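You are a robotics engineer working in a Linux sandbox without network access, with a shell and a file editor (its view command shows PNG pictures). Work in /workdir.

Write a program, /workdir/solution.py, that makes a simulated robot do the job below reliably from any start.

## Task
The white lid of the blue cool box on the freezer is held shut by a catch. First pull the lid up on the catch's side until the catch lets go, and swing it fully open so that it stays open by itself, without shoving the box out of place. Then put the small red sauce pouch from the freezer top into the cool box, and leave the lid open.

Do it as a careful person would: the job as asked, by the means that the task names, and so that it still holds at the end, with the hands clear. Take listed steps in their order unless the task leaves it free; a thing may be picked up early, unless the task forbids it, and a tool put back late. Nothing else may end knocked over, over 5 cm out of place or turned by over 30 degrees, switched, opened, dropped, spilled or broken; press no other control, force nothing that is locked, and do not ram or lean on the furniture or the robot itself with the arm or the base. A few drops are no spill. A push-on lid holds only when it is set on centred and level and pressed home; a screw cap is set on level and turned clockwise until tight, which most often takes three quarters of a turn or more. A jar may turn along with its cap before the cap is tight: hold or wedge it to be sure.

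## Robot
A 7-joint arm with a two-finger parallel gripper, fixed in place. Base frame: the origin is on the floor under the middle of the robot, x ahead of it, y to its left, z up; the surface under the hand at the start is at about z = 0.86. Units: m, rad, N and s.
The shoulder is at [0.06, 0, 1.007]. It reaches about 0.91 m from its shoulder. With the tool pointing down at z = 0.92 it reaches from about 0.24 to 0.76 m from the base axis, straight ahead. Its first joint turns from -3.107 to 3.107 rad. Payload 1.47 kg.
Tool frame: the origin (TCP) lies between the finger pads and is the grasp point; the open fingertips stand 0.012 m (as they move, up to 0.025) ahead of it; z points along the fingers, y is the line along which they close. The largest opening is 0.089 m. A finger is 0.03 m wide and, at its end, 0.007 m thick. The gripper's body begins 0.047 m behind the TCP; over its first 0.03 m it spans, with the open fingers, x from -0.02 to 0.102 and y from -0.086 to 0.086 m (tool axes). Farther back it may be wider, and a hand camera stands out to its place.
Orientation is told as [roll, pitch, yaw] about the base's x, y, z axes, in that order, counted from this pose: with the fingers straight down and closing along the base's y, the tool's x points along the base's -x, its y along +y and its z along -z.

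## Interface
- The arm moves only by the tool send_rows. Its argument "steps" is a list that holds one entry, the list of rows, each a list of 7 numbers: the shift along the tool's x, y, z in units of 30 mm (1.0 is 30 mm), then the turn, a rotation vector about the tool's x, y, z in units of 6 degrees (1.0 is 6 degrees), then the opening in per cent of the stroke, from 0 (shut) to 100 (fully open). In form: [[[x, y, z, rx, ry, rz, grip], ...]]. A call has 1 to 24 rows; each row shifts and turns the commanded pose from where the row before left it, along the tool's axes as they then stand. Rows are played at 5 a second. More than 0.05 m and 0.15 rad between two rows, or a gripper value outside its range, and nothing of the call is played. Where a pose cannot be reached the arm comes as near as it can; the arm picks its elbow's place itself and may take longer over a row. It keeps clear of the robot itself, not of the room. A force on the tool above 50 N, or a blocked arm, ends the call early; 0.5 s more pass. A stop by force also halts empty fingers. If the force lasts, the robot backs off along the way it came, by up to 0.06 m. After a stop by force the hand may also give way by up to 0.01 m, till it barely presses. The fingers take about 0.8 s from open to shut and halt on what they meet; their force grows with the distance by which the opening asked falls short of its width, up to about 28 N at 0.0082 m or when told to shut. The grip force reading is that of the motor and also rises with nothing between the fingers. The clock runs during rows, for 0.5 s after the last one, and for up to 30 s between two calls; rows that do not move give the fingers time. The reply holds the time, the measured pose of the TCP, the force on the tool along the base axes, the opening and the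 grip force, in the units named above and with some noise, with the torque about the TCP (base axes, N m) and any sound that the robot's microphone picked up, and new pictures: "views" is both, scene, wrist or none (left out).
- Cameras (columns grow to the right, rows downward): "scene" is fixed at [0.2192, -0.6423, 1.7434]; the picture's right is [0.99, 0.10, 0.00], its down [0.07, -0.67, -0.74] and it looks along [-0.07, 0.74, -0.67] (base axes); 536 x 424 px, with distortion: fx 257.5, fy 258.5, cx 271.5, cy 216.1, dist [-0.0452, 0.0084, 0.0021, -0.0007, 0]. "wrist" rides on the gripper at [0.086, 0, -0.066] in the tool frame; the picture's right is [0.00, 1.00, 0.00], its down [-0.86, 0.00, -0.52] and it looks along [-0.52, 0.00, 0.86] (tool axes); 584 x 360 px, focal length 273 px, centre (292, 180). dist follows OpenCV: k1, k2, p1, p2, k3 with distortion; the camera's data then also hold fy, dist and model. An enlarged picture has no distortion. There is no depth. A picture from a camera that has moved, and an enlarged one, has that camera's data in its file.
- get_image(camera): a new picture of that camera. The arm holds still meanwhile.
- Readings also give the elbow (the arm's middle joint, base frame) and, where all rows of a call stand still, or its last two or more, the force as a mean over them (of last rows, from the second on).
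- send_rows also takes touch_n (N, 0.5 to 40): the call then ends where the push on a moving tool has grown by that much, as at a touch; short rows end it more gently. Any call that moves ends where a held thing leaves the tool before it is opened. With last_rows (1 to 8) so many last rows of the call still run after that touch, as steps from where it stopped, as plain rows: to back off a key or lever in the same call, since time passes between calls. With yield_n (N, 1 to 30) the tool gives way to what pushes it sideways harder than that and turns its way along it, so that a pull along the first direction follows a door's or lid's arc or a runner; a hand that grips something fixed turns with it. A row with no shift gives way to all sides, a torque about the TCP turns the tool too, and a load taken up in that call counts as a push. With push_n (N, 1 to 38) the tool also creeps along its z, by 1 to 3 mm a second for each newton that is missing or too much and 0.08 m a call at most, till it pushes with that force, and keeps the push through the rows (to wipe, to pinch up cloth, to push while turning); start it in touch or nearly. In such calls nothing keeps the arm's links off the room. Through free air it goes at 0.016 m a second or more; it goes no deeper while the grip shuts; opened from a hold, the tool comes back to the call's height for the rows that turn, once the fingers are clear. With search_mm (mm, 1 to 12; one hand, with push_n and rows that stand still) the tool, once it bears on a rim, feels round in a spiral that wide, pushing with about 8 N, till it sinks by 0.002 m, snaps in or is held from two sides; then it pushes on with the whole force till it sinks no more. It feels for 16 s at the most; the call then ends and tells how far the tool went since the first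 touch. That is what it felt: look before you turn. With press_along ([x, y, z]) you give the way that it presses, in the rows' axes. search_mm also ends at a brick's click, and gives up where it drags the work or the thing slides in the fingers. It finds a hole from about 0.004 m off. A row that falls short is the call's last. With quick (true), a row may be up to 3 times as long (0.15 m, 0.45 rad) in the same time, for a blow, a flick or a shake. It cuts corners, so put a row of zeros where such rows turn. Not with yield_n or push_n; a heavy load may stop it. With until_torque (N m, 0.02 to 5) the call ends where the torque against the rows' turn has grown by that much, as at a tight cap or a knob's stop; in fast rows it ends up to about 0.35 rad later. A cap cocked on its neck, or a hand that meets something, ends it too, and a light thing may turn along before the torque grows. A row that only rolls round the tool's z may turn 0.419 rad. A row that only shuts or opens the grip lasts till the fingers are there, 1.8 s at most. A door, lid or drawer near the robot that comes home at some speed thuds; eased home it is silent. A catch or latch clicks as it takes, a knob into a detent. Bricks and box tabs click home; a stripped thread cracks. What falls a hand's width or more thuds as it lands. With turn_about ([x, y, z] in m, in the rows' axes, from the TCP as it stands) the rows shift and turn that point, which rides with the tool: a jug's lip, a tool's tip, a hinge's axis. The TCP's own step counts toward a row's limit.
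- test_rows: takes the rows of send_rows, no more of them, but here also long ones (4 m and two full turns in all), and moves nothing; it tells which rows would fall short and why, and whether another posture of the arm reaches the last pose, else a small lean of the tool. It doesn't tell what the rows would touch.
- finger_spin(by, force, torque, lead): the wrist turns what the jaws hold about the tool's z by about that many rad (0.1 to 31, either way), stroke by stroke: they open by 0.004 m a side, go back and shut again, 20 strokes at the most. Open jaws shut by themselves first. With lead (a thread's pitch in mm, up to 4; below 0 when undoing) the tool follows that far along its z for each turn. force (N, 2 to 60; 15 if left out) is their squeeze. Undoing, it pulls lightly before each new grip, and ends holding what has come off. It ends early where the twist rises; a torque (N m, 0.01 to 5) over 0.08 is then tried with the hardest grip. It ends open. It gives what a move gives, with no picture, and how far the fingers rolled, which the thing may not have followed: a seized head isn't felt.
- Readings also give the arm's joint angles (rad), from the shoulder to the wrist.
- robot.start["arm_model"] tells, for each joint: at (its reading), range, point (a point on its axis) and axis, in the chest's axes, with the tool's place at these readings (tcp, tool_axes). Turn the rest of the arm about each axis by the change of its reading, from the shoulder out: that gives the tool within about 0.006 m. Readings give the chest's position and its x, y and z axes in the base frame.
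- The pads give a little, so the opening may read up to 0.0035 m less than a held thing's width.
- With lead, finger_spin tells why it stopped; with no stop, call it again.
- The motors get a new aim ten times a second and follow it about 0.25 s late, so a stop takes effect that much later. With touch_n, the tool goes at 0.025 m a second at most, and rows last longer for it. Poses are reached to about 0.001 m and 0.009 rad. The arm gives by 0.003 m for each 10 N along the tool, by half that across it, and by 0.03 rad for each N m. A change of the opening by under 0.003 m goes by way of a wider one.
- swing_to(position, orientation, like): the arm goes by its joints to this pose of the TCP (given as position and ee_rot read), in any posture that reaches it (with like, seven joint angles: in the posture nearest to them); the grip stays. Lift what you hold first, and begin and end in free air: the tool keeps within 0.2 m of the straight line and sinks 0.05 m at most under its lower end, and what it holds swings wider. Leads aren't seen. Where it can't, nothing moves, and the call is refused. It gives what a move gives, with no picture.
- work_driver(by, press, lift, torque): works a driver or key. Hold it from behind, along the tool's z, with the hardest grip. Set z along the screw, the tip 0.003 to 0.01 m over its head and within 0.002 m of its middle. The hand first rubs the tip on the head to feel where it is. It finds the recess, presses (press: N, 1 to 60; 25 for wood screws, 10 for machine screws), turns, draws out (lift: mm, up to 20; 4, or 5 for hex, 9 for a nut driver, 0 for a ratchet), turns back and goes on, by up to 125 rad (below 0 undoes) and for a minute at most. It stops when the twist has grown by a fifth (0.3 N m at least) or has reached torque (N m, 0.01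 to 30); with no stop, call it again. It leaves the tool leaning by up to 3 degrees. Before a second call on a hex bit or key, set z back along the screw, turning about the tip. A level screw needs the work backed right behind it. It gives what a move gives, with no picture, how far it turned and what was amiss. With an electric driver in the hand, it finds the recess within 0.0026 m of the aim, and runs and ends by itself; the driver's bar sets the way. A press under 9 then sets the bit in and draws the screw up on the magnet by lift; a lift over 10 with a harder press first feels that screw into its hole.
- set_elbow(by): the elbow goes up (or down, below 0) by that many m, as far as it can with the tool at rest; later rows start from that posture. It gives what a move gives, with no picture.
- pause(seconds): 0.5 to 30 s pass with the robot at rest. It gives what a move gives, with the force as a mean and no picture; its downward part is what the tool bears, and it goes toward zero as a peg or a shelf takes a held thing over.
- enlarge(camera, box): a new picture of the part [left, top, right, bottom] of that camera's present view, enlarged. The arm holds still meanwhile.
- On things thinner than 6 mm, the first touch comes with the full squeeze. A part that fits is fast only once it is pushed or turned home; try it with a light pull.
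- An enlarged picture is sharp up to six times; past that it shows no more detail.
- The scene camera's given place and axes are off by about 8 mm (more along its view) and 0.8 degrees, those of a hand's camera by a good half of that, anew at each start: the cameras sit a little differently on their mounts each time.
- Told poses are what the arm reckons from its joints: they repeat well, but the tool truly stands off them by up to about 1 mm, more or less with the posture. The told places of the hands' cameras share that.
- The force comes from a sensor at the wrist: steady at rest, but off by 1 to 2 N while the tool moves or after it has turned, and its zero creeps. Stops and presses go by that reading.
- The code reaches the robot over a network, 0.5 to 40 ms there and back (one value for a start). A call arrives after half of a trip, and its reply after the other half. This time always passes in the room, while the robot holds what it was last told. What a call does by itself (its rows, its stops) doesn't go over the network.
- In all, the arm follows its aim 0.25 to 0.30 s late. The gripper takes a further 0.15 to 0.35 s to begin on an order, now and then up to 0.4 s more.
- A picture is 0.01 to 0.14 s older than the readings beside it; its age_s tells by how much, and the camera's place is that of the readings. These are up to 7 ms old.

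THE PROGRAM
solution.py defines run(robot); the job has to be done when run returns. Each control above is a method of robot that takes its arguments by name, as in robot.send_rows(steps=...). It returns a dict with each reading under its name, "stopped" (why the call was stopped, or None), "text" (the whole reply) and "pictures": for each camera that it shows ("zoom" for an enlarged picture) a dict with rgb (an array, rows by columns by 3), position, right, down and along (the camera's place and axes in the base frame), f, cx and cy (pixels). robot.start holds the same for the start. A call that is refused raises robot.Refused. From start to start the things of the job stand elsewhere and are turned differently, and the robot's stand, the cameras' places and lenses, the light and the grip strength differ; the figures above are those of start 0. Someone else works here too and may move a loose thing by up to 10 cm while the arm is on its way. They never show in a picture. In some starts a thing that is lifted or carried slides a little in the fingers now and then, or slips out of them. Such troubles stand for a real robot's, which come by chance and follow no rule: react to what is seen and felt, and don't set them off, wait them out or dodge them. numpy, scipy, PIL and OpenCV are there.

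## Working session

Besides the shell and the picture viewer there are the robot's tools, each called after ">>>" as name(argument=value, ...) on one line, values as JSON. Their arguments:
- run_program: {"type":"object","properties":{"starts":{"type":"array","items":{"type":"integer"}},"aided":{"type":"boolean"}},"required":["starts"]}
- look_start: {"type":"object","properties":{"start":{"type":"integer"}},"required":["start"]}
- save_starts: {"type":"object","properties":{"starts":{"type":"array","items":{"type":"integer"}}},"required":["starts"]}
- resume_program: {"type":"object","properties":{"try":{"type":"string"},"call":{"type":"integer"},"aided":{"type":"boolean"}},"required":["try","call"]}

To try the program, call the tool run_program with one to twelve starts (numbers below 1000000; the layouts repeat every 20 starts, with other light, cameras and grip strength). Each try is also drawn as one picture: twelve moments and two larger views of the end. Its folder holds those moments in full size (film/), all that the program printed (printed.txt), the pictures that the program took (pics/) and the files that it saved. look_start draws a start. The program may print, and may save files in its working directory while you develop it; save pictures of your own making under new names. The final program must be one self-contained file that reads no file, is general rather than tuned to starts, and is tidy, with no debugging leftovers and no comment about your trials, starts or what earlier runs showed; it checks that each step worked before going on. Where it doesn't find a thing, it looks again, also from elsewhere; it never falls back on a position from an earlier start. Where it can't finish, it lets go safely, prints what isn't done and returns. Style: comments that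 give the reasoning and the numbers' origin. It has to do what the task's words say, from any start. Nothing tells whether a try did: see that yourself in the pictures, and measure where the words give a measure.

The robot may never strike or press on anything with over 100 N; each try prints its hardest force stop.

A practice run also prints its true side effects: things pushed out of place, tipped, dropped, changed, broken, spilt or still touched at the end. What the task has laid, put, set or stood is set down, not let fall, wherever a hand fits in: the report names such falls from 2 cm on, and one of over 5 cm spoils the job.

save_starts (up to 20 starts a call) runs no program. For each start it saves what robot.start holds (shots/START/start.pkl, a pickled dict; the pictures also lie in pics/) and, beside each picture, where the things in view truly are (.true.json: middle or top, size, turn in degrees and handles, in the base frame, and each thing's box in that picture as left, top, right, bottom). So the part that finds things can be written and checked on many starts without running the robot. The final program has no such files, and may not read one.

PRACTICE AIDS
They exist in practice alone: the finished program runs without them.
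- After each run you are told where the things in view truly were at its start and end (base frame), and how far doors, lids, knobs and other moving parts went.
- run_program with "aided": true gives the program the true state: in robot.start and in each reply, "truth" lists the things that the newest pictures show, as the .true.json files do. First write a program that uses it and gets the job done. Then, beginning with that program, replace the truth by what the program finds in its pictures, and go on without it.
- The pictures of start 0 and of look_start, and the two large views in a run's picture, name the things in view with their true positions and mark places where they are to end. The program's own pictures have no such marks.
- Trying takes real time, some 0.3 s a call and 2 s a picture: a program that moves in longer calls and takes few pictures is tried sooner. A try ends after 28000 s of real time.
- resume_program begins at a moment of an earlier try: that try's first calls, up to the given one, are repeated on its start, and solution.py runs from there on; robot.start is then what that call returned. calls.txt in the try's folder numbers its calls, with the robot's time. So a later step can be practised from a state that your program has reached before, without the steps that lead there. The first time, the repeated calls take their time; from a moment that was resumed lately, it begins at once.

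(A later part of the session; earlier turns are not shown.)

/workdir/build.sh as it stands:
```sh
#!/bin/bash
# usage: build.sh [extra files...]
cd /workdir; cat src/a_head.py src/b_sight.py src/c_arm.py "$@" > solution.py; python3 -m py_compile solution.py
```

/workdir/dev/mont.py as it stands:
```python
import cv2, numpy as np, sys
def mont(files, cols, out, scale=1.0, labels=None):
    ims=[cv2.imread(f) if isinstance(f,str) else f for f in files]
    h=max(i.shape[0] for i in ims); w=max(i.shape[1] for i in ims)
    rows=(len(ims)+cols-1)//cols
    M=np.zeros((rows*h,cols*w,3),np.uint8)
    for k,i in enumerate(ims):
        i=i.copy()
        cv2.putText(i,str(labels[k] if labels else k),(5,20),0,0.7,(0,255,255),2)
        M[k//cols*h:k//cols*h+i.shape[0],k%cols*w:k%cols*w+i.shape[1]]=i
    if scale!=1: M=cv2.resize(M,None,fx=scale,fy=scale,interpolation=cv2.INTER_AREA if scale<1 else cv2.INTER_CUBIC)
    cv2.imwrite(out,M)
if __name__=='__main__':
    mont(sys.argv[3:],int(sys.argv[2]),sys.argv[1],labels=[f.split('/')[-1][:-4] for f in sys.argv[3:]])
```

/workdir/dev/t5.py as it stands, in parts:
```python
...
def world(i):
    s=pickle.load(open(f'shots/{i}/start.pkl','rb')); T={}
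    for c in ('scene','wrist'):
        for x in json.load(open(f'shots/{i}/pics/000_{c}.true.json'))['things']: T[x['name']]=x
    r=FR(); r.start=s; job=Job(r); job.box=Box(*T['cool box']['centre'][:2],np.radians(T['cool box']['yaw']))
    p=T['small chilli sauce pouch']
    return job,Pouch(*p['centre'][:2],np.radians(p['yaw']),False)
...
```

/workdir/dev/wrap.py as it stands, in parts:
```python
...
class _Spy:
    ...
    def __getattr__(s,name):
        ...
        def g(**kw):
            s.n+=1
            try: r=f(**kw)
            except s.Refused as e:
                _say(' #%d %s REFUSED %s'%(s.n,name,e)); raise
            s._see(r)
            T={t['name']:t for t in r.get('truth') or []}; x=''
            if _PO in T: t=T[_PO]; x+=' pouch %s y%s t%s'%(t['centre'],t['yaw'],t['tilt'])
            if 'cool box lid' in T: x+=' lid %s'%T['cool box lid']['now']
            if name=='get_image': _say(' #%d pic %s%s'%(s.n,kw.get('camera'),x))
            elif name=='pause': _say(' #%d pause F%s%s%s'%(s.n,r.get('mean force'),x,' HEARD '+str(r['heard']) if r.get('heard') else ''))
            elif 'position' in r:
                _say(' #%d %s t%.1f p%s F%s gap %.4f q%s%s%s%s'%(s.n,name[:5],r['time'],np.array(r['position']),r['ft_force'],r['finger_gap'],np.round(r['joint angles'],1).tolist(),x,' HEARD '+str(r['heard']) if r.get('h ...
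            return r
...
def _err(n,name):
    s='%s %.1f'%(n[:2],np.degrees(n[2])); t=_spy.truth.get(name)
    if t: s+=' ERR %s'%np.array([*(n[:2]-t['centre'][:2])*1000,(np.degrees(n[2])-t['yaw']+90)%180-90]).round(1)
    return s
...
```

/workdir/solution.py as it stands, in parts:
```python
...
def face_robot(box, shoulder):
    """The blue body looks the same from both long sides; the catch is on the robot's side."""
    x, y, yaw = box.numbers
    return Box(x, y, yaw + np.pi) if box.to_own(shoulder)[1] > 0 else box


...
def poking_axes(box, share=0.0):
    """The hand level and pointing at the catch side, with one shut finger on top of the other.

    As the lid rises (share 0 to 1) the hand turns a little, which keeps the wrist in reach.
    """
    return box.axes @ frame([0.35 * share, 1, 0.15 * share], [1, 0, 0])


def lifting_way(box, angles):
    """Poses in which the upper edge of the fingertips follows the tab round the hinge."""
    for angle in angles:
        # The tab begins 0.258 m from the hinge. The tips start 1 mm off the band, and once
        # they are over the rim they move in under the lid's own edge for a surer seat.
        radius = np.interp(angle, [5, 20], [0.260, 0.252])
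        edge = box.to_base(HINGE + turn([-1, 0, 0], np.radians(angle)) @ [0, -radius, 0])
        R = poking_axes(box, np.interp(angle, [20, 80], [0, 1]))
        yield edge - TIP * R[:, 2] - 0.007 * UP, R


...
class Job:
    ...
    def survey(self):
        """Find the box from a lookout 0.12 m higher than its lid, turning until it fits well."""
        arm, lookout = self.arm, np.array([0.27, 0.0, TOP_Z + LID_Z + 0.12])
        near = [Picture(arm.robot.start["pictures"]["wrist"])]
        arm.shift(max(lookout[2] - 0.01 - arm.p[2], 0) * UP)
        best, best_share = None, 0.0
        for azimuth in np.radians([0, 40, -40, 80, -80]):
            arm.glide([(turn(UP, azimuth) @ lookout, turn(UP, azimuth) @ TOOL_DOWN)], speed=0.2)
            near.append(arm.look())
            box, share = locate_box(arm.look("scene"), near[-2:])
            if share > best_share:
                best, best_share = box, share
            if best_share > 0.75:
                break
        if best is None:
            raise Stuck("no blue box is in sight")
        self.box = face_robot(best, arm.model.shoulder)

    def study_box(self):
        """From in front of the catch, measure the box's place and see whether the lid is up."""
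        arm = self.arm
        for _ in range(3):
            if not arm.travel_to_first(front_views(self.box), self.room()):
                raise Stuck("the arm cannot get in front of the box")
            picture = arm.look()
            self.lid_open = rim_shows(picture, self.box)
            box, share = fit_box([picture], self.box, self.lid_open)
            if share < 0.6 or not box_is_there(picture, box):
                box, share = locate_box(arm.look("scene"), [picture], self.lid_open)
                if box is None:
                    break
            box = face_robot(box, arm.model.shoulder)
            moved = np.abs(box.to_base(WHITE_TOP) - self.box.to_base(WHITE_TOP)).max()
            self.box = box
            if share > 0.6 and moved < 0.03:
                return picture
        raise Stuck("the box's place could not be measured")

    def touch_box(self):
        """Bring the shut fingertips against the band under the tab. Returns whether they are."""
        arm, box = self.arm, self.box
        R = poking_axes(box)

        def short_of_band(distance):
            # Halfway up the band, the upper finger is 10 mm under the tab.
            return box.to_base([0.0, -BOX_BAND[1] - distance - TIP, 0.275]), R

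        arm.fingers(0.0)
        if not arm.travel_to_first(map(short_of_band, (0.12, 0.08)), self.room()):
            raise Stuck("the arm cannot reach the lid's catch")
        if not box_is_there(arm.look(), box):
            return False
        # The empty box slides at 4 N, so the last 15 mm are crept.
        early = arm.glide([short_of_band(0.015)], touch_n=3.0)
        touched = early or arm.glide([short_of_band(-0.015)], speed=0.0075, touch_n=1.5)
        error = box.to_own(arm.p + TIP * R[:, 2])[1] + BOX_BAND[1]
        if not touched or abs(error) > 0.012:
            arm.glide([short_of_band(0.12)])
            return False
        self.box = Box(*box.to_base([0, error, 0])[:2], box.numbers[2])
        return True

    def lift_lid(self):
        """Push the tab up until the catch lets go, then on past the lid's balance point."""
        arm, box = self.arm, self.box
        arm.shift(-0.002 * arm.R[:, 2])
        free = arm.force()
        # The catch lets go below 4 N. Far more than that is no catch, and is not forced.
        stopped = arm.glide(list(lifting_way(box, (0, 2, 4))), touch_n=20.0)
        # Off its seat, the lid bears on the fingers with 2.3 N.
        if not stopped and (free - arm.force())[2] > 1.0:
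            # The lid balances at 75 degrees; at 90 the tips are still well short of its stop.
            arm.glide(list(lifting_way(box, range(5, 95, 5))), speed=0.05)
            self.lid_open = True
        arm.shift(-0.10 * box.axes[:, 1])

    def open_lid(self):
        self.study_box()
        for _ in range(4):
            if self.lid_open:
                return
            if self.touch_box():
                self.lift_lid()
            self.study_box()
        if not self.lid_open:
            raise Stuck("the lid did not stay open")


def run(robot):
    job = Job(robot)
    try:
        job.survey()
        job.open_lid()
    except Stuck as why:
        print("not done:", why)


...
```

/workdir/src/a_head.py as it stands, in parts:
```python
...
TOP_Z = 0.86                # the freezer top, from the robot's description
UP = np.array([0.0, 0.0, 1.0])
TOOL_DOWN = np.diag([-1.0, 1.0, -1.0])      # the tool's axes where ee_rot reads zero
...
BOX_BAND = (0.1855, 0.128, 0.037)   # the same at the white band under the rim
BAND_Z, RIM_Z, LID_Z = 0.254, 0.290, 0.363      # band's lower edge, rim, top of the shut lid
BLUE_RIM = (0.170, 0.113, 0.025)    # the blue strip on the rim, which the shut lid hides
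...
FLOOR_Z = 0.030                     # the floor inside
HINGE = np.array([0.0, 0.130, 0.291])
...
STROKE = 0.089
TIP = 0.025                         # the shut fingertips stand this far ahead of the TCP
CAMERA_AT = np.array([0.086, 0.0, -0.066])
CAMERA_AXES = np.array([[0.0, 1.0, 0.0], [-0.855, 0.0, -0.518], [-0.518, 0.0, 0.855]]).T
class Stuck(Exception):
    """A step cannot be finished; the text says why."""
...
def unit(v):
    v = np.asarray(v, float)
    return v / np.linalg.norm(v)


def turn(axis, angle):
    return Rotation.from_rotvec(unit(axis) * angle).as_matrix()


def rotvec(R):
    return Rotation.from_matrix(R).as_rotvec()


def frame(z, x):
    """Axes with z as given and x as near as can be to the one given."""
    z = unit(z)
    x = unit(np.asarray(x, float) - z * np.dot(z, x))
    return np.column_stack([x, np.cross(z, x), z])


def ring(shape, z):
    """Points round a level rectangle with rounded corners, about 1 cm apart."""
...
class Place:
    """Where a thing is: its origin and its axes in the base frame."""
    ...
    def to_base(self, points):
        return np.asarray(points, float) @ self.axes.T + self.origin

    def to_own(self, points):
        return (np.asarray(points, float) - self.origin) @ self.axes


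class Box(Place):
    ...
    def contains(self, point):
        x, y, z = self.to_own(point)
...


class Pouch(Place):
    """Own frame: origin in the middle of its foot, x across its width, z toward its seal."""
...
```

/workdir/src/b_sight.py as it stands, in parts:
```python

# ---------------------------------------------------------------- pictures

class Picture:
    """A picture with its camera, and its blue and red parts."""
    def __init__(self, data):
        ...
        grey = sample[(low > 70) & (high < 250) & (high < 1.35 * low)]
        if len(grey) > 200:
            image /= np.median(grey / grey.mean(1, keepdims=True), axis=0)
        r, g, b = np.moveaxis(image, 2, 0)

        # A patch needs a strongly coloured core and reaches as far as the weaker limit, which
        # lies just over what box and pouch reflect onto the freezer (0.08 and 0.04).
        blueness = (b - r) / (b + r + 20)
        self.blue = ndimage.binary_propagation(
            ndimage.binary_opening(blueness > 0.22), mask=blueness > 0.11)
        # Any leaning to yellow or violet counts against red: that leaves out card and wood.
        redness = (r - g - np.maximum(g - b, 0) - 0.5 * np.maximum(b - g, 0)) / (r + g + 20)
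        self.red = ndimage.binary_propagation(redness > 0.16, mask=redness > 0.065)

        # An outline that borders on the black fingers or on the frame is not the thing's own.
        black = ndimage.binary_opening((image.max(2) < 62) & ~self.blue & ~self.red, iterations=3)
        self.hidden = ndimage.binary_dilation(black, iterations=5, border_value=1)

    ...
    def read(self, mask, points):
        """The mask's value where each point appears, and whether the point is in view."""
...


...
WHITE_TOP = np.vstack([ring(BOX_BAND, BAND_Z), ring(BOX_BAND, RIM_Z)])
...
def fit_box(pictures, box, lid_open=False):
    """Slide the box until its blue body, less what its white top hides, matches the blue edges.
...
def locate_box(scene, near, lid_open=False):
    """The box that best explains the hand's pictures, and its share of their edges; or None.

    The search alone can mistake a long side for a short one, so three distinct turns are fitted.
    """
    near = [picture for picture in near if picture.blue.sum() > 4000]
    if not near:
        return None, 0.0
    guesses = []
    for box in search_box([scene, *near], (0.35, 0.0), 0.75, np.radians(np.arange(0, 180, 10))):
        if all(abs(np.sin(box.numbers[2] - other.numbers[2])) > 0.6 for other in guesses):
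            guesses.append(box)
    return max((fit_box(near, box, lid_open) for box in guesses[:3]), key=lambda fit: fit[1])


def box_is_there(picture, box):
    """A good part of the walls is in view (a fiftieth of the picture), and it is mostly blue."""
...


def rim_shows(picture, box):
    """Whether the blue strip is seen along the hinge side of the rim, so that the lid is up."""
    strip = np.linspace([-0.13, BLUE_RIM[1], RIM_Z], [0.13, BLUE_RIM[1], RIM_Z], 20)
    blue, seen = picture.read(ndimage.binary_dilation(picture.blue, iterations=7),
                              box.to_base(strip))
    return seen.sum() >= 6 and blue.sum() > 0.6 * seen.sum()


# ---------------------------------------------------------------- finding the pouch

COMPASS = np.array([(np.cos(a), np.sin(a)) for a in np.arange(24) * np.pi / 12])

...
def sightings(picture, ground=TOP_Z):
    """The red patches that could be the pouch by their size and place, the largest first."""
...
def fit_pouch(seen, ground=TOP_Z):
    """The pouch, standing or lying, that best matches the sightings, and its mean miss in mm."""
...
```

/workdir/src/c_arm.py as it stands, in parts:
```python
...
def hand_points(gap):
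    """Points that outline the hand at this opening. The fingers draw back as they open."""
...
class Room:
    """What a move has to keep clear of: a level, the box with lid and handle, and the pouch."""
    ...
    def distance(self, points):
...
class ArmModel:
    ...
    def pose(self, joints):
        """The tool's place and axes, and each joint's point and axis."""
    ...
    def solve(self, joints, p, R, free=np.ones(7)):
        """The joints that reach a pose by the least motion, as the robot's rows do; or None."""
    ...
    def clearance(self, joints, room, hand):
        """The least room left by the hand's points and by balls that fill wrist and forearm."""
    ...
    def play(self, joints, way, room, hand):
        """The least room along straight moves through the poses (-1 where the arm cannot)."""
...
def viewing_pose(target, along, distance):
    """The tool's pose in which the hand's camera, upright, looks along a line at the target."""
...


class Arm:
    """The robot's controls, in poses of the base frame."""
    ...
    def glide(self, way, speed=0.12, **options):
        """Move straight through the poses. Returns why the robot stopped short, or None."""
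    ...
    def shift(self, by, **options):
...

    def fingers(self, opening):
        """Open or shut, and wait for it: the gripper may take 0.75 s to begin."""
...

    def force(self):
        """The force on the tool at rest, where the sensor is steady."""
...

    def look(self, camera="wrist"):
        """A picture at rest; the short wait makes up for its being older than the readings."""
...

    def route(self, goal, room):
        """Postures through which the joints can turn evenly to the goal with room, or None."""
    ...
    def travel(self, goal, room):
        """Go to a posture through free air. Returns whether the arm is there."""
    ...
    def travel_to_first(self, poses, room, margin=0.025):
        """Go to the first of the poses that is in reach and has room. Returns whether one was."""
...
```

View /workdir/dev/m.png

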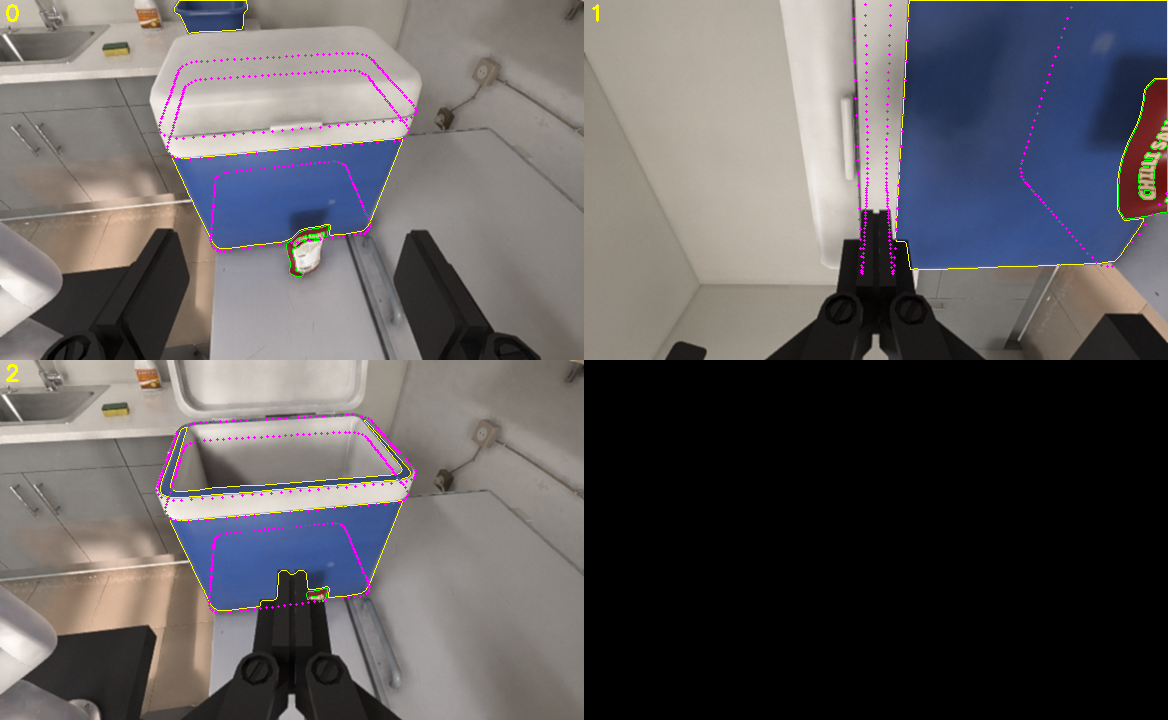

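```bash
cd /workdir; python3 - <<'E'
s=open('src/b_sight.py').read()
s=s.replace('''        self.blue = ndimage.binary_propagation(
            ndimage.binary_opening(blueness > 0.22), mask=blueness > 0.11)
''','''        self.bluish = blueness > 0.11
        self.blue = ndimage.binary_propagation(
            ndimage.binary_opening(blueness > 0.22), mask=self.bluish)
''')
a=s.index('def rim_shows'); b=s.index('# ---------------------------------------------------------------- finding the pouch')
s=s[:a]+'''def rim_shows(picture, box):
    """Whether the blue strip on the rim is seen, so that the lid is up.

    Half of it is enough: the far side is seen at too flat an angle to show its colour.
    """
    near_blue = ndimage.binary_dilation(picture.bluish, iterations=6)
    blue, seen = picture.read(near_blue, box.to_base(ring(BLUE_RIM, RIM_Z)))
    return blue.sum() > max(0.45 * seen.sum(), 20)


'''+s[b:]
s=s.replace('''    """The box that best explains the hand's pictures, and its share of their edges; or None.

    The search alone can mistake a long side for a short one, so three distinct turns are fitted.
    """
''','''    """The box that best explains the hand's pictures, or None; and whether that is certain.

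    The search alone can mistake a long side for a short one, so distinct turns are fitted,
    and the best has to explain clearly more of the edges than any other.
    """
''')
s=s.replace('''        return None, 0.0
    guesses''','''        return None, False
    guesses''')
s=s.replace('''    return max((fit_box(near, box, lid_open) for box in guesses[:3]), key=lambda fit: fit[1])
''','''    fits = [fit_box(near, box, lid_open) for box in guesses]
    best, share = max(fits, key=lambda fit: fit[1])
    rivals = [other for box, other in fits if abs(np.sin(box.numbers[2] - best.numbers[2])) > 0.3]
    return best, share > max([0.35, *rivals]) + 0.15
''')
open('src/b_sight.py','w').write(s)
E
cat > src/d_job.py <<'E'


# ---------------------------------------------------------------- ways to open the box

def face_robot(box, shoulder):
    """The blue body looks the same from both long sides; the catch is on the robot's side."""
    x, y, yaw = box.numbers
    return Box(x, y, yaw + np.pi) if box.to_own(shoulder)[1] > 0 else box


def front_views(box):
    """Poses, all higher than the shut lid, that show the whole catch side and the rim."""
    target = box.to_base([0.0, -0.10, 0.17])
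    for along in ((0.15, 1, -1.0), (0.0, 1, -1.3), (0.45, 1, -1.0), (-0.3, 1, -1.3)):
        yield viewing_pose(target, box.axes @ along, 0.47)


def poking_axes(box, share=0.0):
    """The hand level and pointing at the catch side, with one shut finger on top of the other.

    As the lid rises (share 0 to 1) the hand turns a little, which keeps the wrist in reach.
    """
    return box.axes @ frame([0.35 * share, 1, 0.15 * share], [1, 0, 0])


def lifting_way(box, angles):
    """Poses in which the upper edge of the fingertips follows the tab round the hinge."""
    for angle in angles:
        # The band is 0.258 m from the hinge. The tips start 2 mm off it, and once they are
        # over the rim they move in under the lid's own edge for a surer seat.
        radius = np.interp(angle, [5, 20], [0.260, 0.252])
        edge = box.to_base(HINGE + turn([-1, 0, 0], np.radians(angle)) @ [0, -radius, 0])
        R = poking_axes(box, np.interp(angle, [20, 80], [0, 1]))
        yield edge - TIP * R[:, 2] - 0.007 * UP, R


# ---------------------------------------------------------------- ways to handle the pouch

GRIP_Z = 0.088      # the grasp point over the pouch's foot; its seal clears the palm by 15 mm


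def leaning(R, outward, degrees):
    """The axes tipped so that fingers that pointed down point that much outward."""
    return turn(np.cross(outward, UP), np.radians(degrees)) @ R


def top_views(target, outward, distance):
    """Poses that look down at a point; first those in which the arm is most at ease."""
    for lean, spin in product((15, 35, 0, 55), (0, 45, -45, 90, -90)):
        R = leaning(turn(UP, np.radians(spin)) @ frame(-UP, outward), outward, lean)
        yield target - R @ (distance * CAMERA_AXES[:, 2] + CAMERA_AT), R


class Grasp:
    """A way to take the pouch: the tool's pose, the opening, and how the pouch then hangs."""

    def __init__(self, p, R, opening, hang, cost):
        self.p, self.R, self.opening, self.hang, self.cost = p, R, opening, hang, cost

    def backed_off(self, distance):
        return self.p - distance * self.R[:, 2], self.R


def standing_grasps(pouch):
    """From above, across its thickness; tipped or less open where the box is in the way."""
    for side, along, across, opening in product(
            (1, -1), (0, 15, -15, 30, -30), (0, 8, -8, 16, -16, 24, -24, 32, -32),
            (0.05, 0.035)):
        # The pads bring the pouch into line with themselves, so only a tip along them remains.
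        in_line = turn([0, 1, 0], np.radians(along)) @ frame(-UP, [side, 0, 0])
        R = pouch.axes @ turn([1, 0, 0], np.radians(across)) @ in_line
        hang = Place(in_line.T @ [0, 0, -GRIP_Z], in_line.T)
        yield Grasp(pouch.to_base([0, 0, GRIP_Z]), R, opening, hang,
                    abs(along) / 12 + abs(across) / 8 + (0.05 - opening) / 0.01)


# ---------------------------------------------------------------- the job

class Job:
    def __init__(self, robot):
        self.arm = Arm(robot)
        self.box, self.box_felt, self.lid_open = None, False, False
        self.pouch = None

    def room(self, level=0.13):
        """The room, by default with everything kept higher than a standing pouch."""
        return Room(TOP_Z + level, self.box, self.lid_open)

    def outward(self, point):
        return unit((point - self.arm.model.shoulder) * [1, 1, 0])

    # ------------------------------------------------------------ the box

    def survey(self):
        """Find the box from a lookout 0.12 m higher than its lid, turning until it is certain."""
        arm, lookout = self.arm, np.array([0.27, 0.0, TOP_Z + LID_Z + 0.12])
        near = [Picture(arm.robot.start["pictures"]["wrist"])]
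        arm.shift(max(lookout[2] - 0.01 - arm.p[2], 0) * UP)
        for azimuths in ([0], [20, 40], [20, 0, -20, -40]):
            turns = [turn(UP, azimuth) for azimuth in np.radians(azimuths)]
            arm.glide([(T @ lookout, T @ TOOL_DOWN) for T in turns], speed=0.2)
            near.append(arm.look())
            box, certain = locate_box(arm.look("scene"), near)
            if certain:
                break
        if box is None:
            raise Stuck("no blue box is in sight")
        self.box = face_robot(box, arm.model.shoulder)

    def study_box(self):
        """From in front of the catch, check the box's place and see whether the lid is up."""
        arm = self.arm
        arm.fingers(STROKE)
        for _ in range(3):
            if not arm.travel_to_first(front_views(self.box), self.room()):
                raise Stuck("the arm cannot get in front of the box")
            picture = arm.look()
            lid_open = rim_shows(picture, self.box)
            box, share = fit_box([picture], self.box, lid_open)
            if share < 0.55 or not box_is_there(picture, box):
                box, share = locate_box(arm.look("scene"), [picture], lid_open)[0], 0.0
                if box is None:
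                    break
            box = face_robot(box, arm.model.shoulder)
            moved = np.abs(box.to_base(WHITE_TOP) - self.box.to_base(WHITE_TOP)).max()
            # A picture is good to about 12 mm; within that, a place found by touch is better.
            if moved > 0.015 or not self.box_felt:
                self.box, self.box_felt = box, False
            if share > 0 and moved < 0.02:
                self.lid_open = lid_open
                return picture
        raise Stuck("the box's place could not be measured")

    def touch_box(self):
        """Bring the shut fingertips against the band under the tab. Returns whether they are."""
        arm, box = self.arm, self.box
        R = poking_axes(box)

        def short_of_band(distance):
            # Halfway up the band, the upper finger is 10 mm under the tab.
            return box.to_base([0.0, -BOX_BAND[1] - distance - TIP, 0.275]), R

        arm.fingers(0.0)
        if not arm.travel_to_first(map(short_of_band, (0.12, 0.08)), self.room()):
            raise Stuck("the arm cannot reach the lid's catch")
        if not box_is_there(arm.look(), box):
            return False
        # The empty box slides at 4 N, so the last 20 mm are crept.
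        early = arm.glide([short_of_band(0.02)], touch_n=3.0)
        touched = early or arm.glide([short_of_band(-0.02)], speed=0.0075, touch_n=1.5)
        error = box.to_own(arm.p + TIP * R[:, 2])[1] + BOX_BAND[1]
        if not touched or abs(error) > 0.016:
            arm.glide([short_of_band(0.12)])
            return False
        self.box, self.box_felt = Box(*box.to_base([0, error, 0])[:2], box.numbers[2]), True
        return True

    def lift_lid(self):
        """Push the tab up until the catch lets go, then on past the lid's balance point."""
        arm, box = self.arm, self.box
        arm.shift(-0.002 * arm.R[:, 2])
        free = arm.force()
        # The catch lets go below 4 N. Far more than that is no catch, and is not forced.
        stopped = arm.glide(list(lifting_way(box, (0, 2, 4))), touch_n=20.0)
        # Off its seat, the lid bears on the fingers with 2.3 N.
        if not stopped and (free - arm.force())[2] > 1.0:
            # The lid balances at 75 degrees; at 90 the tips are still well short of its stop.
            arm.glide(list(lifting_way(box, range(5, 95, 5))), speed=0.05)
            self.lid_open = True
        arm.shift(-0.10 * box.axes[:, 1])

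    def open_lid(self):
        """Returns the picture that shows the box open."""
        picture = self.study_box()
        for _ in range(4):
            if self.lid_open:
                break
            if self.touch_box():
                self.lift_lid()
            picture = self.study_box()
        if not self.lid_open:
            raise Stuck("the lid did not stay open")
        return picture

    # ------------------------------------------------------------ finding the pouch

    def pouch_in(self, picture):
        """The pouch as this picture shows it, or None."""
        for sighting in sightings(picture):
            pouch, miss = fit_pouch([sighting])
            if miss < 6:
                return pouch
        return None

    def places_to_look(self):
        if self.pouch is not None:
            yield self.pouch.middle
        pouch = self.pouch_in(self.arm.look("scene"))
        if pouch is not None:
            yield pouch.middle
        for x, y in ((0, -0.27), (0, -0.52), (0.2, -0.35)):
            yield self.box.to_base([x, y, 0.06])

    def find_pouch(self):
        """Measure the pouch from above, where it was last seen or else all over the freezer."""
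        arm = self.arm
        arm.fingers(STROKE)
        for target in self.places_to_look():
            for _ in range(2):
                if not arm.travel_to_first(top_views(target, self.outward(target), 0.38),
                                           self.room(0.16)):
                    break
                pouch = self.pouch_in(arm.look())
                if pouch is None:
                    break
                self.pouch = pouch
                if np.linalg.norm(pouch.middle - target) < 0.08:
                    return
                target = pouch.middle
        raise Stuck("the pouch was not found")

    # ------------------------------------------------------------ taking the pouch

    def choose_grasp(self):
        """The plainest grasp that the arm can close in on with room to spare; and its posture."""
        arm, model = self.arm, self.arm.model

        def cost(grasp):
            return grasp.cost + 0.5 * np.linalg.norm(rotvec(arm.R.T @ grasp.R))

        for grasp in sorted(standing_grasps(self.pouch), key=cost):
            hand, room = hand_points(grasp.opening), self.room(0.0)
            if room.distance(hand @ grasp.R.T + grasp.p).min() < 0.008:
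                continue
            posture = model.posture(*grasp.backed_off(0.12))
            if (posture is not None and abs(posture[6]) < 2.4
                    and model.play(posture, [grasp.backed_off(0)], room, hand) > 0.008):
                return grasp, posture
        raise Stuck("the pouch is where the hand cannot take it")

    def take_pouch(self):
        """Close in on the pouch, looking again on the way. Returns the grasp if it is held."""
        arm = self.arm
        grasp, posture = self.choose_grasp()
        if not arm.travel(posture, self.room()):
            raise Stuck("there is no way to the pouch")
        arm.fingers(grasp.opening)
        for standoff in (0.06, 0.0):
            expected, pouch = self.pouch, self.pouch_in(arm.look())
            if pouch is not None:
                self.pouch = pouch
            if pouch is None or np.linalg.norm(pouch.middle - expected.middle) > 0.02:
                break
            again = self.choose_grasp()[0]
            if np.linalg.norm(rotvec(grasp.R.T @ again.R)) > 0.5:
                break
            grasp, arm.opening = again, again.opening
            if standoff:
                arm.glide([grasp.backed_off(standoff)])
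            elif not (arm.glide([grasp.backed_off(0.06)])
                      or arm.glide([grasp.backed_off(0)], touch_n=2.5)):
                arm.fingers(0.0)
                if arm.gap > 0.003:
                    return grasp
                arm.fingers(grasp.opening)
        arm.glide([grasp.backed_off(0.12)])
        return None

    # ------------------------------------------------------------ putting it in

    def plan_carry(self, grasp):
        """Ways up and over the rim, and down into the box, that leave the most room."""
        arm, model, box = self.arm, self.arm.model, self.box
        # The pouch may slide down in the fingers, so it is taken to be 20 mm longer.
        held = grasp.hang.to_base(np.vstack([Pouch.POINTS, Pouch.POINTS[:8] - 0.02 * UP]))
        hand = np.vstack([hand_points(0.045), held])
        room, high = self.room(-1.0), RIM_Z + GRIP_Z + 0.055
        lifted = grasp.backed_off(0.06)
        x, y, _ = box.to_own(lifted[0])
        clear = box.to_base([x, min(y, -0.25), GRIP_Z + 0.07]), grasp.R
        plans = []
        for yaw, x in product(np.radians(np.arange(0, 360, 30)), (-0.02, -0.05)):
            upright = box.axes @ turn(UP, yaw) @ grasp.hang.axes.T
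            twist = np.linalg.norm(rotvec(grasp.R.T @ upright))
            for y in (0.0, -0.025, 0.025):
                low = box.to_base([x, y, FLOOR_Z + GRIP_Z + 0.05]), upright
                spare = room.distance(hand @ upright.T + low[0]).min()
                plans.append((twist - 60 * min(spare, 0.03), x, y, upright))
        for _, x, y, upright in sorted(plans, key=lambda plan: plan[0]):
            for lean in (12, 24, 36):
                R = leaning(upright, self.outward(box.origin), lean)
                over = [lifted, clear, (box.to_base([x, -0.25, high]), R),
                        (box.to_base([x, y, high]), R)]
                down = [(box.to_base([x, y, RIM_Z]), upright),
                        (box.to_base([x, y, FLOOR_Z + GRIP_Z + 0.05]), upright)]
                start = model.solve(arm.joints, *lifted)
                if start is not None and model.play(start, over[1:] + down, room, hand) > 0.012:
                    return over, down
        raise Stuck("there is no way to bring the pouch into the box")

    def put_pouch(self, grasp):
        """Carry the pouch into the box and set it down. Returns whether it was held so far."""
        arm = self.arm
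        over, down = self.plan_carry(grasp)
        stopped = arm.glide(over, speed=0.1) or arm.glide(down, speed=0.08)
        if not stopped:
            stopped = arm.shift(-0.075 * UP, speed=0.015, touch_n=2.0)
        held = arm.gap > 0.003
        arm.fingers(0.04)
        if self.box.contains(arm.p):
            arm.glide([down[0], over[-1]])
        return held


def run(robot):
    job = Job(robot)
    try:
        job.survey()
        job.pouch = job.pouch_in(job.open_lid())
        for _ in range(4):
            job.find_pouch()
            grasp = job.take_pouch()
            if grasp is not None:
                job.put_pouch(grasp)
                job.arm.look()
                break
    except Stuck as why:
        print("not done:", why)
E
./build.sh src/d_job.py dev/wrap.py
cat > dev/t6.py <<'E'
exec(open('dev/t5.py').read().split("if __name__")[0])
for i in range(20):
    try: job,po=world(i)
    except KeyError: print(i,'no truth'); continue
    a=job.arm; M=a.model; job.lid_open=True; job.pouch=po; t0=time.time(); out=[i]
    def at(q): a.joints=q; a.p,a.R=M.pose(q)[:2]
    at(M.posture(*next(front_views(job.box))))
    for k,(p,R) in enumerate(top_views(po.middle,job.outward(po.middle),.38)):
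        g=M.posture(p,R)
        if g is not None and M.clearance(g,job.room(.16),a.hand)>.025 and a.route(g,job.room(.16)): at(g); out+=['view',k]; break
    try:
        gr,q=job.choose_grasp(); r=a.route(q,job.room()); out+=['grasp cost %.1f'%gr.cost,gr.opening,'tilt %.0f'%np.degrees(np.arccos(-gr.R[2,2])),q[6].round(1),r and len(r)]
        at(M.solve(q,gr.p,gr.R)); over,down=job.plan_carry(gr)
        out+=['put',job.box.to_own(down[0][0]),(job.box.axes.T@down[0][1])[:,0],'lean %.0f'%np.degrees(np.arccos(-over[-1][1][2,2]))]
    except Stuck as e: out+=[e]
    print(*out,'%.1fs'%(time.time()-t0))
E
python3 dev/t6.py
```

```text
0 view 0 grasp cost 3.0 0.05 tilt 24 -0.4 3 put [-0.02  0.    0.29] [0.87 0.5  0.  ] lean 12 0.1s
1 view 0 grasp cost 0.0 0.05 tilt 0 -0.4 2 put [-0.02  0.    0.29] [1. 0. 0.] lean 12 0.1s
2 view 0 grasp cost 0.0 0.05 tilt 0 -0.9 2 put [-0.02  0.    0.29] [0.87 0.5  0.  ] lean 12 0.1s
3 view 0 grasp cost 0.0 0.05 tilt 0 0.9 2 put [-0.02  0.03  0.29] [-0. -1.  0.] lean 12 0.1s
4 view 0 grasp cost 0.0 0.05 tilt 0 1.3 2 put [-0.02  0.03  0.29] [-0. -1.  0.] lean 24 0.1s
5 view 0 grasp cost 5.5 0.035 tilt 32 -0.1 3 put [-0.02  0.    0.29] [1. 0. 0.] lean 24 0.1s
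6 view 0 grasp cost 0.0 0.05 tilt nan 1.3 2 put [-0.02  0.03  0.29] [-0.5  -0.87  0.  ] lean 12 0.1s
7 view 0 grasp cost 0.0 0.05 tilt 0 0.6 2 put [-0.02  0.    0.29] [ 0.87 -0.5   0.  ] lean 12 0.1s
8 view 0 grasp cost 0.0 0.05 tilt 0 -0.9 2 put [-0.02  0.    0.29] [0.87 0.5  0.  ] lean 12 0.1s
9 view 0 grasp cost 0.0 0.05 tilt 0 -1.2 2 put [-0.02  0.    0.29] [0.87 0.5  0.  ] lean 12 0.1s
10 view 0 grasp cost 0.0 0.05 tilt 0 0.5 2 put [-0.02  0.    0.29] [ 0.87 -0.5   0.  ] lean 12 0.1s
11 view 0 grasp cost 0.0 0.05 tilt 0 -0.5 2 put [-0.02  0.    0.29] [ 1. -0.  0.] lean 12 0.1s
12 view 0 grasp cost 0.0 0.05 tilt nan -0.1 2 put [-0.02  0.    0.29] [ 0.87 -0.5   0.  ] lean 24 0.1s
13 view 0 grasp cost 0.0 0.05 tilt nan 0.1 2 put [-0.02  0.    0.29] [ 1. -0.  0.] lean 12 0.1s
14 view 0 grasp cost 0.0 0.05 tilt 0 -1.2 2 put [-0.02  0.    0.29] [0.87 0.5  0.  ] lean 12 0.1s
15 view 0 grasp cost 0.0 0.05 tilt nan 0.8 2 put [-0.02  0.    0.29] [ 0.87 -0.5   0.  ] lean 24 0.1s
16 view 0 grasp cost 2.2 0.05 tilt 17 -0.8 3 put [-0.02  0.    0.29] [ 0.97 -0.    0.26] lean 26 0.1s
17 view 0 grasp cost 0.0 0.05 tilt 0 1.2 2 put [-0.02  0.    0.29] [ 0.87 -0.5   0.  ] lean 24 0.1s
18 view 0 grasp cost 0.0 0.05 tilt 0 1.0 2 put [-0.02  0.03  0.29] [-0. -1.  0.] lean 12 0.1s
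19 view 0 grasp cost 1.0 0.05 tilt 8 1.4 2 put [-0.05  0.02  0.29] [-0. -1.  0.] lean 12 0.1s/workdir/dev/t6.py:12: RuntimeWarning: invalid value encountered in arccos
  gr,q=job.choose_grasp(); r=a.route(q,job.room()); out+=['grasp cost %.1f'%gr.cost,gr.opening,'tilt %.0f'%np.degrees(np.arccos(-gr.R[2,2])),q[6].round(1),r and len(r)]
```

>>> run_program(starts=[0,1,5,19], aided=true)

```text
start 0: the program crashed; ended at 79 s after 52 calls; force stops 0; side effects: chilli pouch is still touched; picture: runs/009_start0/film.png
truly, at the start (base frame, m): cool box lid middle [0.506, 0.277, 1.187], turned to -0.0 degrees (shut 0.0, open 105.0); small chilli sauce pouch middle [0.522, 0.095, 0.92], turned -163.0 degrees; cool box middle [0.508, 0.278, 1.005], turned 0.0 degrees
truly, at the end (base frame, m): cool box lid middle [0.505, 0.475, 1.268], turned to 105.0 degrees (shut 0.0, open 105.0); small chilli sauce pouch middle [0.522, 0.097, 0.919]; cool box middle [0.508, 0.277, 1.005], turned 0.0 degrees; left chest thermostat dial middle [0.336, -0.02, 0.668], turned to 90.0 degrees (shut 0.0, open 180.0); left freezer lid middle [0.914, 0.047, 0.827], turned to -0.0 degrees (shut 0.0, open 56.0)
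truly, parts that move: cool box lid turns from 0 (shut) to 105 (open) degrees: -0 at the start, -0 to 105 on the way, 105 at the end; cool box handle turns from -96 (shut) to 96 (open) degrees: -96 at the start, -96 to -96 on the way, -96 at the end; left freezer lid turns from 0 (shut) to 56 (open) degrees: -0 at the start, -0 to -0 on the way, -0 at the end; left chest thermostat dial turns from 0 (shut) to 180 (open) degrees: 90 at the start, 90 to 90 on the way, 90 at the end
Traceback (most recent call last):
  File "solution.py", line 1046, in run
    _spy=_Spy(robot); _run(_spy)
                      ~~~~^^^^^^
  File "solution.py", line 989, in run
    grasp = job.take_pouch()
  File "solution.py", line 1030, in g
    t0=_time.process_time(); out=f(*a,**k); _say('>> %s (%.1fs)'%(name,_time.process_time()-t0),fmt(out,*a)); return out
                                 ~^^^^^^^^
  File "solution.py", line 929, in take_pouch
    arm.fingers(0.0)
    ~~~~~~~~~~~^^^^^
  File "solution.py", line 602, in fingers
    self.rows(np.zeros((4, 6)), (self.p, self.R))
    ~~~~~~~~~^^^^^^^^^^^^^^^^^^^^^^^^^^^^^^^^^^^^
  File "solution.py", line 579, in rows
    return self.note(self.robot.send_rows(steps=steps, **options), aim)
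                     ~~~~~~~~~~~~~~~~~~~~^^^^^^^^^^^^^^^^^^^^^^^^
  File "solution.py", line 1017, in g
    if _PO in T: t=T[_PO]; x+=' pouch %s y%s t%s'%(t['centre'],t['yaw'],t['tilt'])
                                                               ~^^^^^^^
KeyError: 'yaw'

start 1: the program crashed; ended at 80 s after 55 calls; force stops 0; side effects: chilli pouch is still touched; picture: runs/009_start1/film.png
truly, at the start (base frame, m): cool box lid middle [0.518, -0.127, 1.187], turned to -0.0 degrees (shut 0.0, open 105.0); small chilli sauce pouch middle [0.239, -0.514, 0.92], turned -45.0 degrees; cool box middle [0.52, -0.127, 1.005], turned -45.0 degrees; cool box handle middle [0.613, -0.029, 1.085], turned to -96.0 degrees (shut -96.0, open 96.0)
truly, at the end (base frame, m): cool box lid middle [0.658, 0.014, 1.268], turned to 105.0 degrees (shut 0.0, open 105.0); small chilli sauce pouch middle [0.237, -0.517, 0.922]; cool box middle [0.519, -0.128, 1.005], turned -45.0 degrees; left carton flap middle [0.231, -0.864, 1.02], turned to 234.1 degrees (shut 0.0, open 190.0); left freezer lid middle [0.645, -0.578, 0.827], turned to -0.0 degrees (shut 0.0, open 56.0); premium mayo pouch middle [0.137, -0.956, 1.003], turned -134.0 degrees
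truly, parts that move: cool box lid turns from 0 (shut) to 105 (open) degrees: -0 at the start, -0 to 105 on the way, 105 at the end; cool box handle turns from -96 (shut) to 96 (open) degrees: -96 at the start, -96 to -96 on the way, -96 at the end; left carton flap turns from 0 (shut) to 190 (open) degrees: 234.1 at the start, 234.1 to 234.1 on the way, 234.1 at the end; left freezer lid turns from 0 (shut) to 56 (open) degrees: -0 at the start, -0 to -0 on the way, -0 at the end
Traceback (most recent call last):
  File "solution.py", line 1046, in run
    _spy=_Spy(robot); _run(_spy)
                      ~~~~^^^^^^
  File "solution.py", line 989, in run
    grasp = job.take_pouch()
  File "solution.py", line 1030, in g
    t0=_time.process_time(); out=f(*a,**k); _say('>> %s (%.1fs)'%(name,_time.process_time()-t0),fmt(out,*a)); return out
                                 ~^^^^^^^^
  File "solution.py", line 929, in take_pouch
    arm.fingers(0.0)
    ~~~~~~~~~~~^^^^^
  File "solution.py", line 602, in fingers
    self.rows(np.zeros((4, 6)), (self.p, self.R))
    ~~~~~~~~~^^^^^^^^^^^^^^^^^^^^^^^^^^^^^^^^^^^^
  File "solution.py", line 579, in rows
    return self.note(self.robot.send_rows(steps=steps, **options), aim)
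                     ~~~~~~~~~~~~~~~~~~~~^^^^^^^^^^^^^^^^^^^^^^^^
  File "solution.py", line 1017, in g
    if _PO in T: t=T[_PO]; x+=' pouch %s y%s t%s'%(t['centre'],t['yaw'],t['tilt'])
                                                               ~^^^^^^^
KeyError: 'yaw'

start 5: the program ran to its end; ended at 70 s after 42 calls; force stops 0; side effects: none; picture: runs/009_start5/film.png
truly, at the start (base frame, m): cool box lid middle [0.456, 0.427, 1.187], turned to -0.0 degrees (shut 0.0, open 105.0); small chilli sauce pouch middle [0.511, 0.252, 0.92], turned 4.0 degrees; cool box middle [0.458, 0.428, 1.005], turned 0.0 degrees
truly, at the end (base frame, m): cool box lid middle [0.455, 0.625, 1.268], turned to 105.0 degrees (shut 0.0, open 105.0); small chilli sauce pouch middle [0.511, 0.252, 0.92], turned 4.0 degrees; cool box middle [0.458, 0.427, 1.005], turned 0.0 degrees
truly, parts that move: cool box lid turns from 0 (shut) to 105 (open) degrees: -0 at the start, -0 to 105 on the way, 105 at the end; cool box handle turns from -96 (shut) to 96 (open) degrees: -96 at the start, -96 to -96 on the way, -96 at the end
not done: the pouch is where the hand cannot take it

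start 19: the program crashed; ended at 77 s after 50 calls; force stops 0; side effects: chilli pouch is still touched; picture: runs/009_start19/film.png
truly, at the start (base frame, m): cool box lid middle [0.303, 0.483, 1.187], turned to -0.0 degrees (shut 0.0, open 105.0); small chilli sauce pouch middle [0.361, 0.258, 0.92], turned -40.0 degrees; cool box middle [0.304, 0.484, 1.005], turned 45.0 degrees
truly, at the end (base frame, m): cool box lid middle [0.163, 0.623, 1.268], turned to 105.0 degrees (shut 0.0, open 105.0); small chilli sauce pouch middle [0.36, 0.256, 0.921]; cool box middle [0.305, 0.484, 1.005], turned 45.0 degrees; cool box handle middle [0.206, 0.577, 1.085], turned to -96.0 degrees (shut -96.0, open 96.0)
truly, parts that move: cool box lid turns from 0 (shut) to 105 (open) degrees: -0 at the start, -0 to 105 on the way, 105 at the end; cool box handle turns from -96 (shut) to 96 (open) degrees: -96 at the start, -96 to -96 on the way, -96 at the end
Traceback (most recent call last):
  File "solution.py", line 1046, in run
    _spy=_Spy(robot); _run(_spy)
                      ~~~~^^^^^^
  File "solution.py", line 989, in run
    grasp = job.take_pouch()
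  File "solution.py", line 1030, in g
    t0=_time.process_time(); out=f(*a,**k); _say('>> %s (%.1fs)'%(name,_time.process_time()-t0),fmt(out,*a)); return out
                                 ~^^^^^^^^
  File "solution.py", line 929, in take_pouch
    arm.fingers(0.0)
    ~~~~~~~~~~~^^^^^
  File "solution.py", line 602, in fingers
    self.rows(np.zeros((4, 6)), (self.p, self.R))
    ~~~~~~~~~^^^^^^^^^^^^^^^^^^^^^^^^^^^^^^^^^^^^
  File "solution.py", line 579, in rows
    return self.note(self.robot.send_rows(steps=steps, **options), aim)
                     ~~~~~~~~~~~~~~~~~~~~^^^^^^^^^^^^^^^^^^^^^^^^
  File "solution.py", line 1017, in g
    if _PO in T: t=T[_PO]; x+=' pouch %s y%s t%s'%(t['centre'],t['yaw'],t['tilt'])
                                                               ~^^^^^^^
KeyError: 'yaw'
```

```bash
cd /workdir; python3 - <<'E'
s=open('dev/wrap.py').read()
s=s.replace("(t['centre'],t['yaw'],t['tilt'])","(t['centre'],t.get('yaw','-'),t.get('tilt','-'))").replace("    if t: s+=' ERR","    if t and 'yaw' in t: s+=' ERR")
s=s.replace("if 'cool box lid' in T: x+=","if 'cool box lid' in T and T['cool box lid']['now']<104 and T['cool box lid']['now']>0.1: x+=")
open('dev/wrap.py','w').write(s)
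E
for s in 0 1 5 19; do echo == $s; grep -A100 'open_lid' runs/009_start$s/log.txt | grep -E 'fit_|STOP|REFU' | cut -c1-160; done; wc -l src/*; python3 dev/mont.py dev/m.png 3 $(ls runs/009_start0/pics/*wrist.png | tail -3) $(ls runs/009_start19/pics/*wrist.png | tail -3) $(ls runs/009_start5/pics/*wrist.png | tail -2) $(ls runs/009_start1/pics/*wrist.png | tail -3|head -1); python3 -c "
import cv2;i=cv2.imread('dev/m.png');cv2.imwrite('dev/m.png',cv2.resize(i,None,fx=.75,fy=.75,interpolation=cv2.INTER_AREA))"
```

```text
== 0
>> fit_pouch (0.1s) [0.521 0.099] 17.7 ERR [-1.4  3.8  0.7] lying False miss 2.2 n=1
>> fit_pouch (0.1s) [0.529 0.098] 202.1 ERR [6.8 2.5 5.1] lying False miss 3.4 n=1
>> fit_pouch (0.1s) [0.525 0.094] 20.0 ERR [ 3.5 -1.1  3. ] lying False miss 1.3 n=1
>> fit_pouch (0.0s) [0.525 0.094] 200.0 ERR [ 3.2 -1.3  3. ] lying False miss 1.6 n=1
== 1
>> fit_pouch (0.1s) [ 0.241 -0.519] -41.8 ERR [ 2.2 -5.1  3.2] lying False miss 2.9 n=1
>> fit_pouch (0.1s) [ 0.238 -0.522] -43.0 ERR [-1.1 -8.   2. ] lying False miss 1.1 n=1
>> fit_pouch (0.1s) [ 0.244 -0.528] 133.6 ERR [  5.3 -13.5  -1.4] lying False miss 1.2 n=1
>> fit_pouch (0.1s) [ 0.245 -0.529] -47.1 ERR [  6.3 -14.8  -2.1] lying False miss 0.9 n=1
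== 5
>> fit_pouch (0.0s) [0.508 0.254] 183.2 ERR [-2.6  2.1 -0.8] lying False miss 2.6 n=1
>> fit_pouch (0.0s) [0.518 0.261] 5.3 ERR [7.3 8.6 1.3] lying False miss 1.9 n=1
== 19
>> fit_pouch (0.1s) [0.368 0.258] 137.6 ERR [ 7.1 -0.3 -2.4] lying False miss 1.3 n=1
>> fit_pouch (0.1s) [0.36  0.255] -28.1 ERR [-0.9 -3.1 11.9] lying False miss 1.5 n=1
>> fit_pouch (0.1s) [0.365 0.25 ] -42.7 ERR [ 4.3 -7.7 -2.7] lying False miss 3.0 n=1
>> fit_pouch (0.1s) [0.362 0.252] -42.0 ERR [ 1.4 -5.8 -2. ] lying False miss 1.2 n=1
  129 src/a_head.py
  261 src/b_sight.py
  277 src/c_arm.py
  328 src/d_job.py
  995 total
```

View /workdir/dev/m.png

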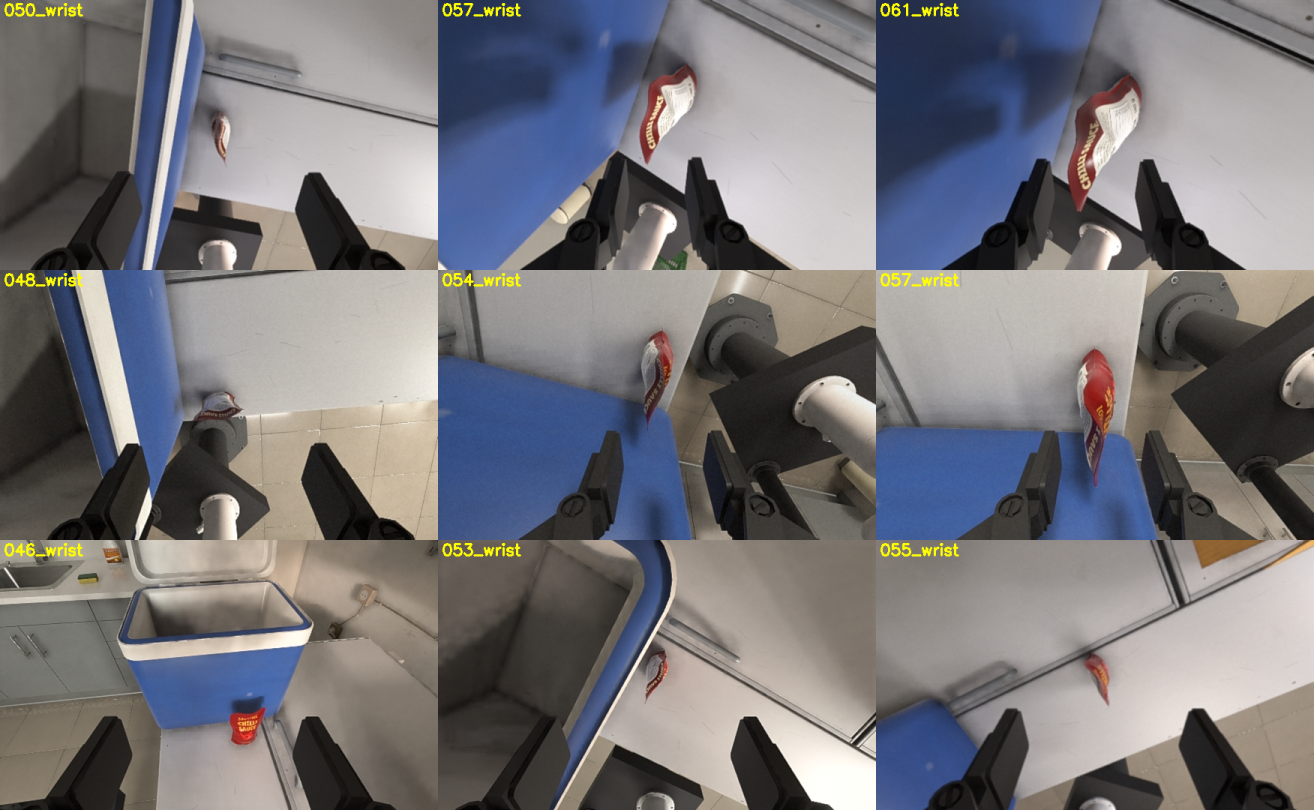

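```bash
cd /workdir; python3 - <<'E'
s=open('dev/wrap.py').read()
s=s.replace("""            if 'cool box lid' in T and""","""            if _PO in T and 'yaw' not in T[_PO] and 'ee_rot' in r:
                x+=' INHAND %s'%(((np.array(T[_PO]['centre'])-r['position'])@(Rotation.from_euler('xyz',r['ee_rot']).as_matrix()@TOOL_DOWN))*1000).round()
            if 'cool box lid' in T and""")
open('dev/wrap.py','w').write(s)
E
cat > dev/pics.py <<'E'

_glide=Arm.glide
def _g(self,way,*a,**k):
    if self.opening==0 and self.gap>0.003 and len(way)>1:
        for w in way:
            r=_glide(self,[w],*a,**k); self.look()
            if r: return r
        return None
    return _glide(self,way,*a,**k)
Arm.glide=_g
E
./build.sh src/d_job.py dev/wrap.py dev/pics.py
```

```text
(no output)
```

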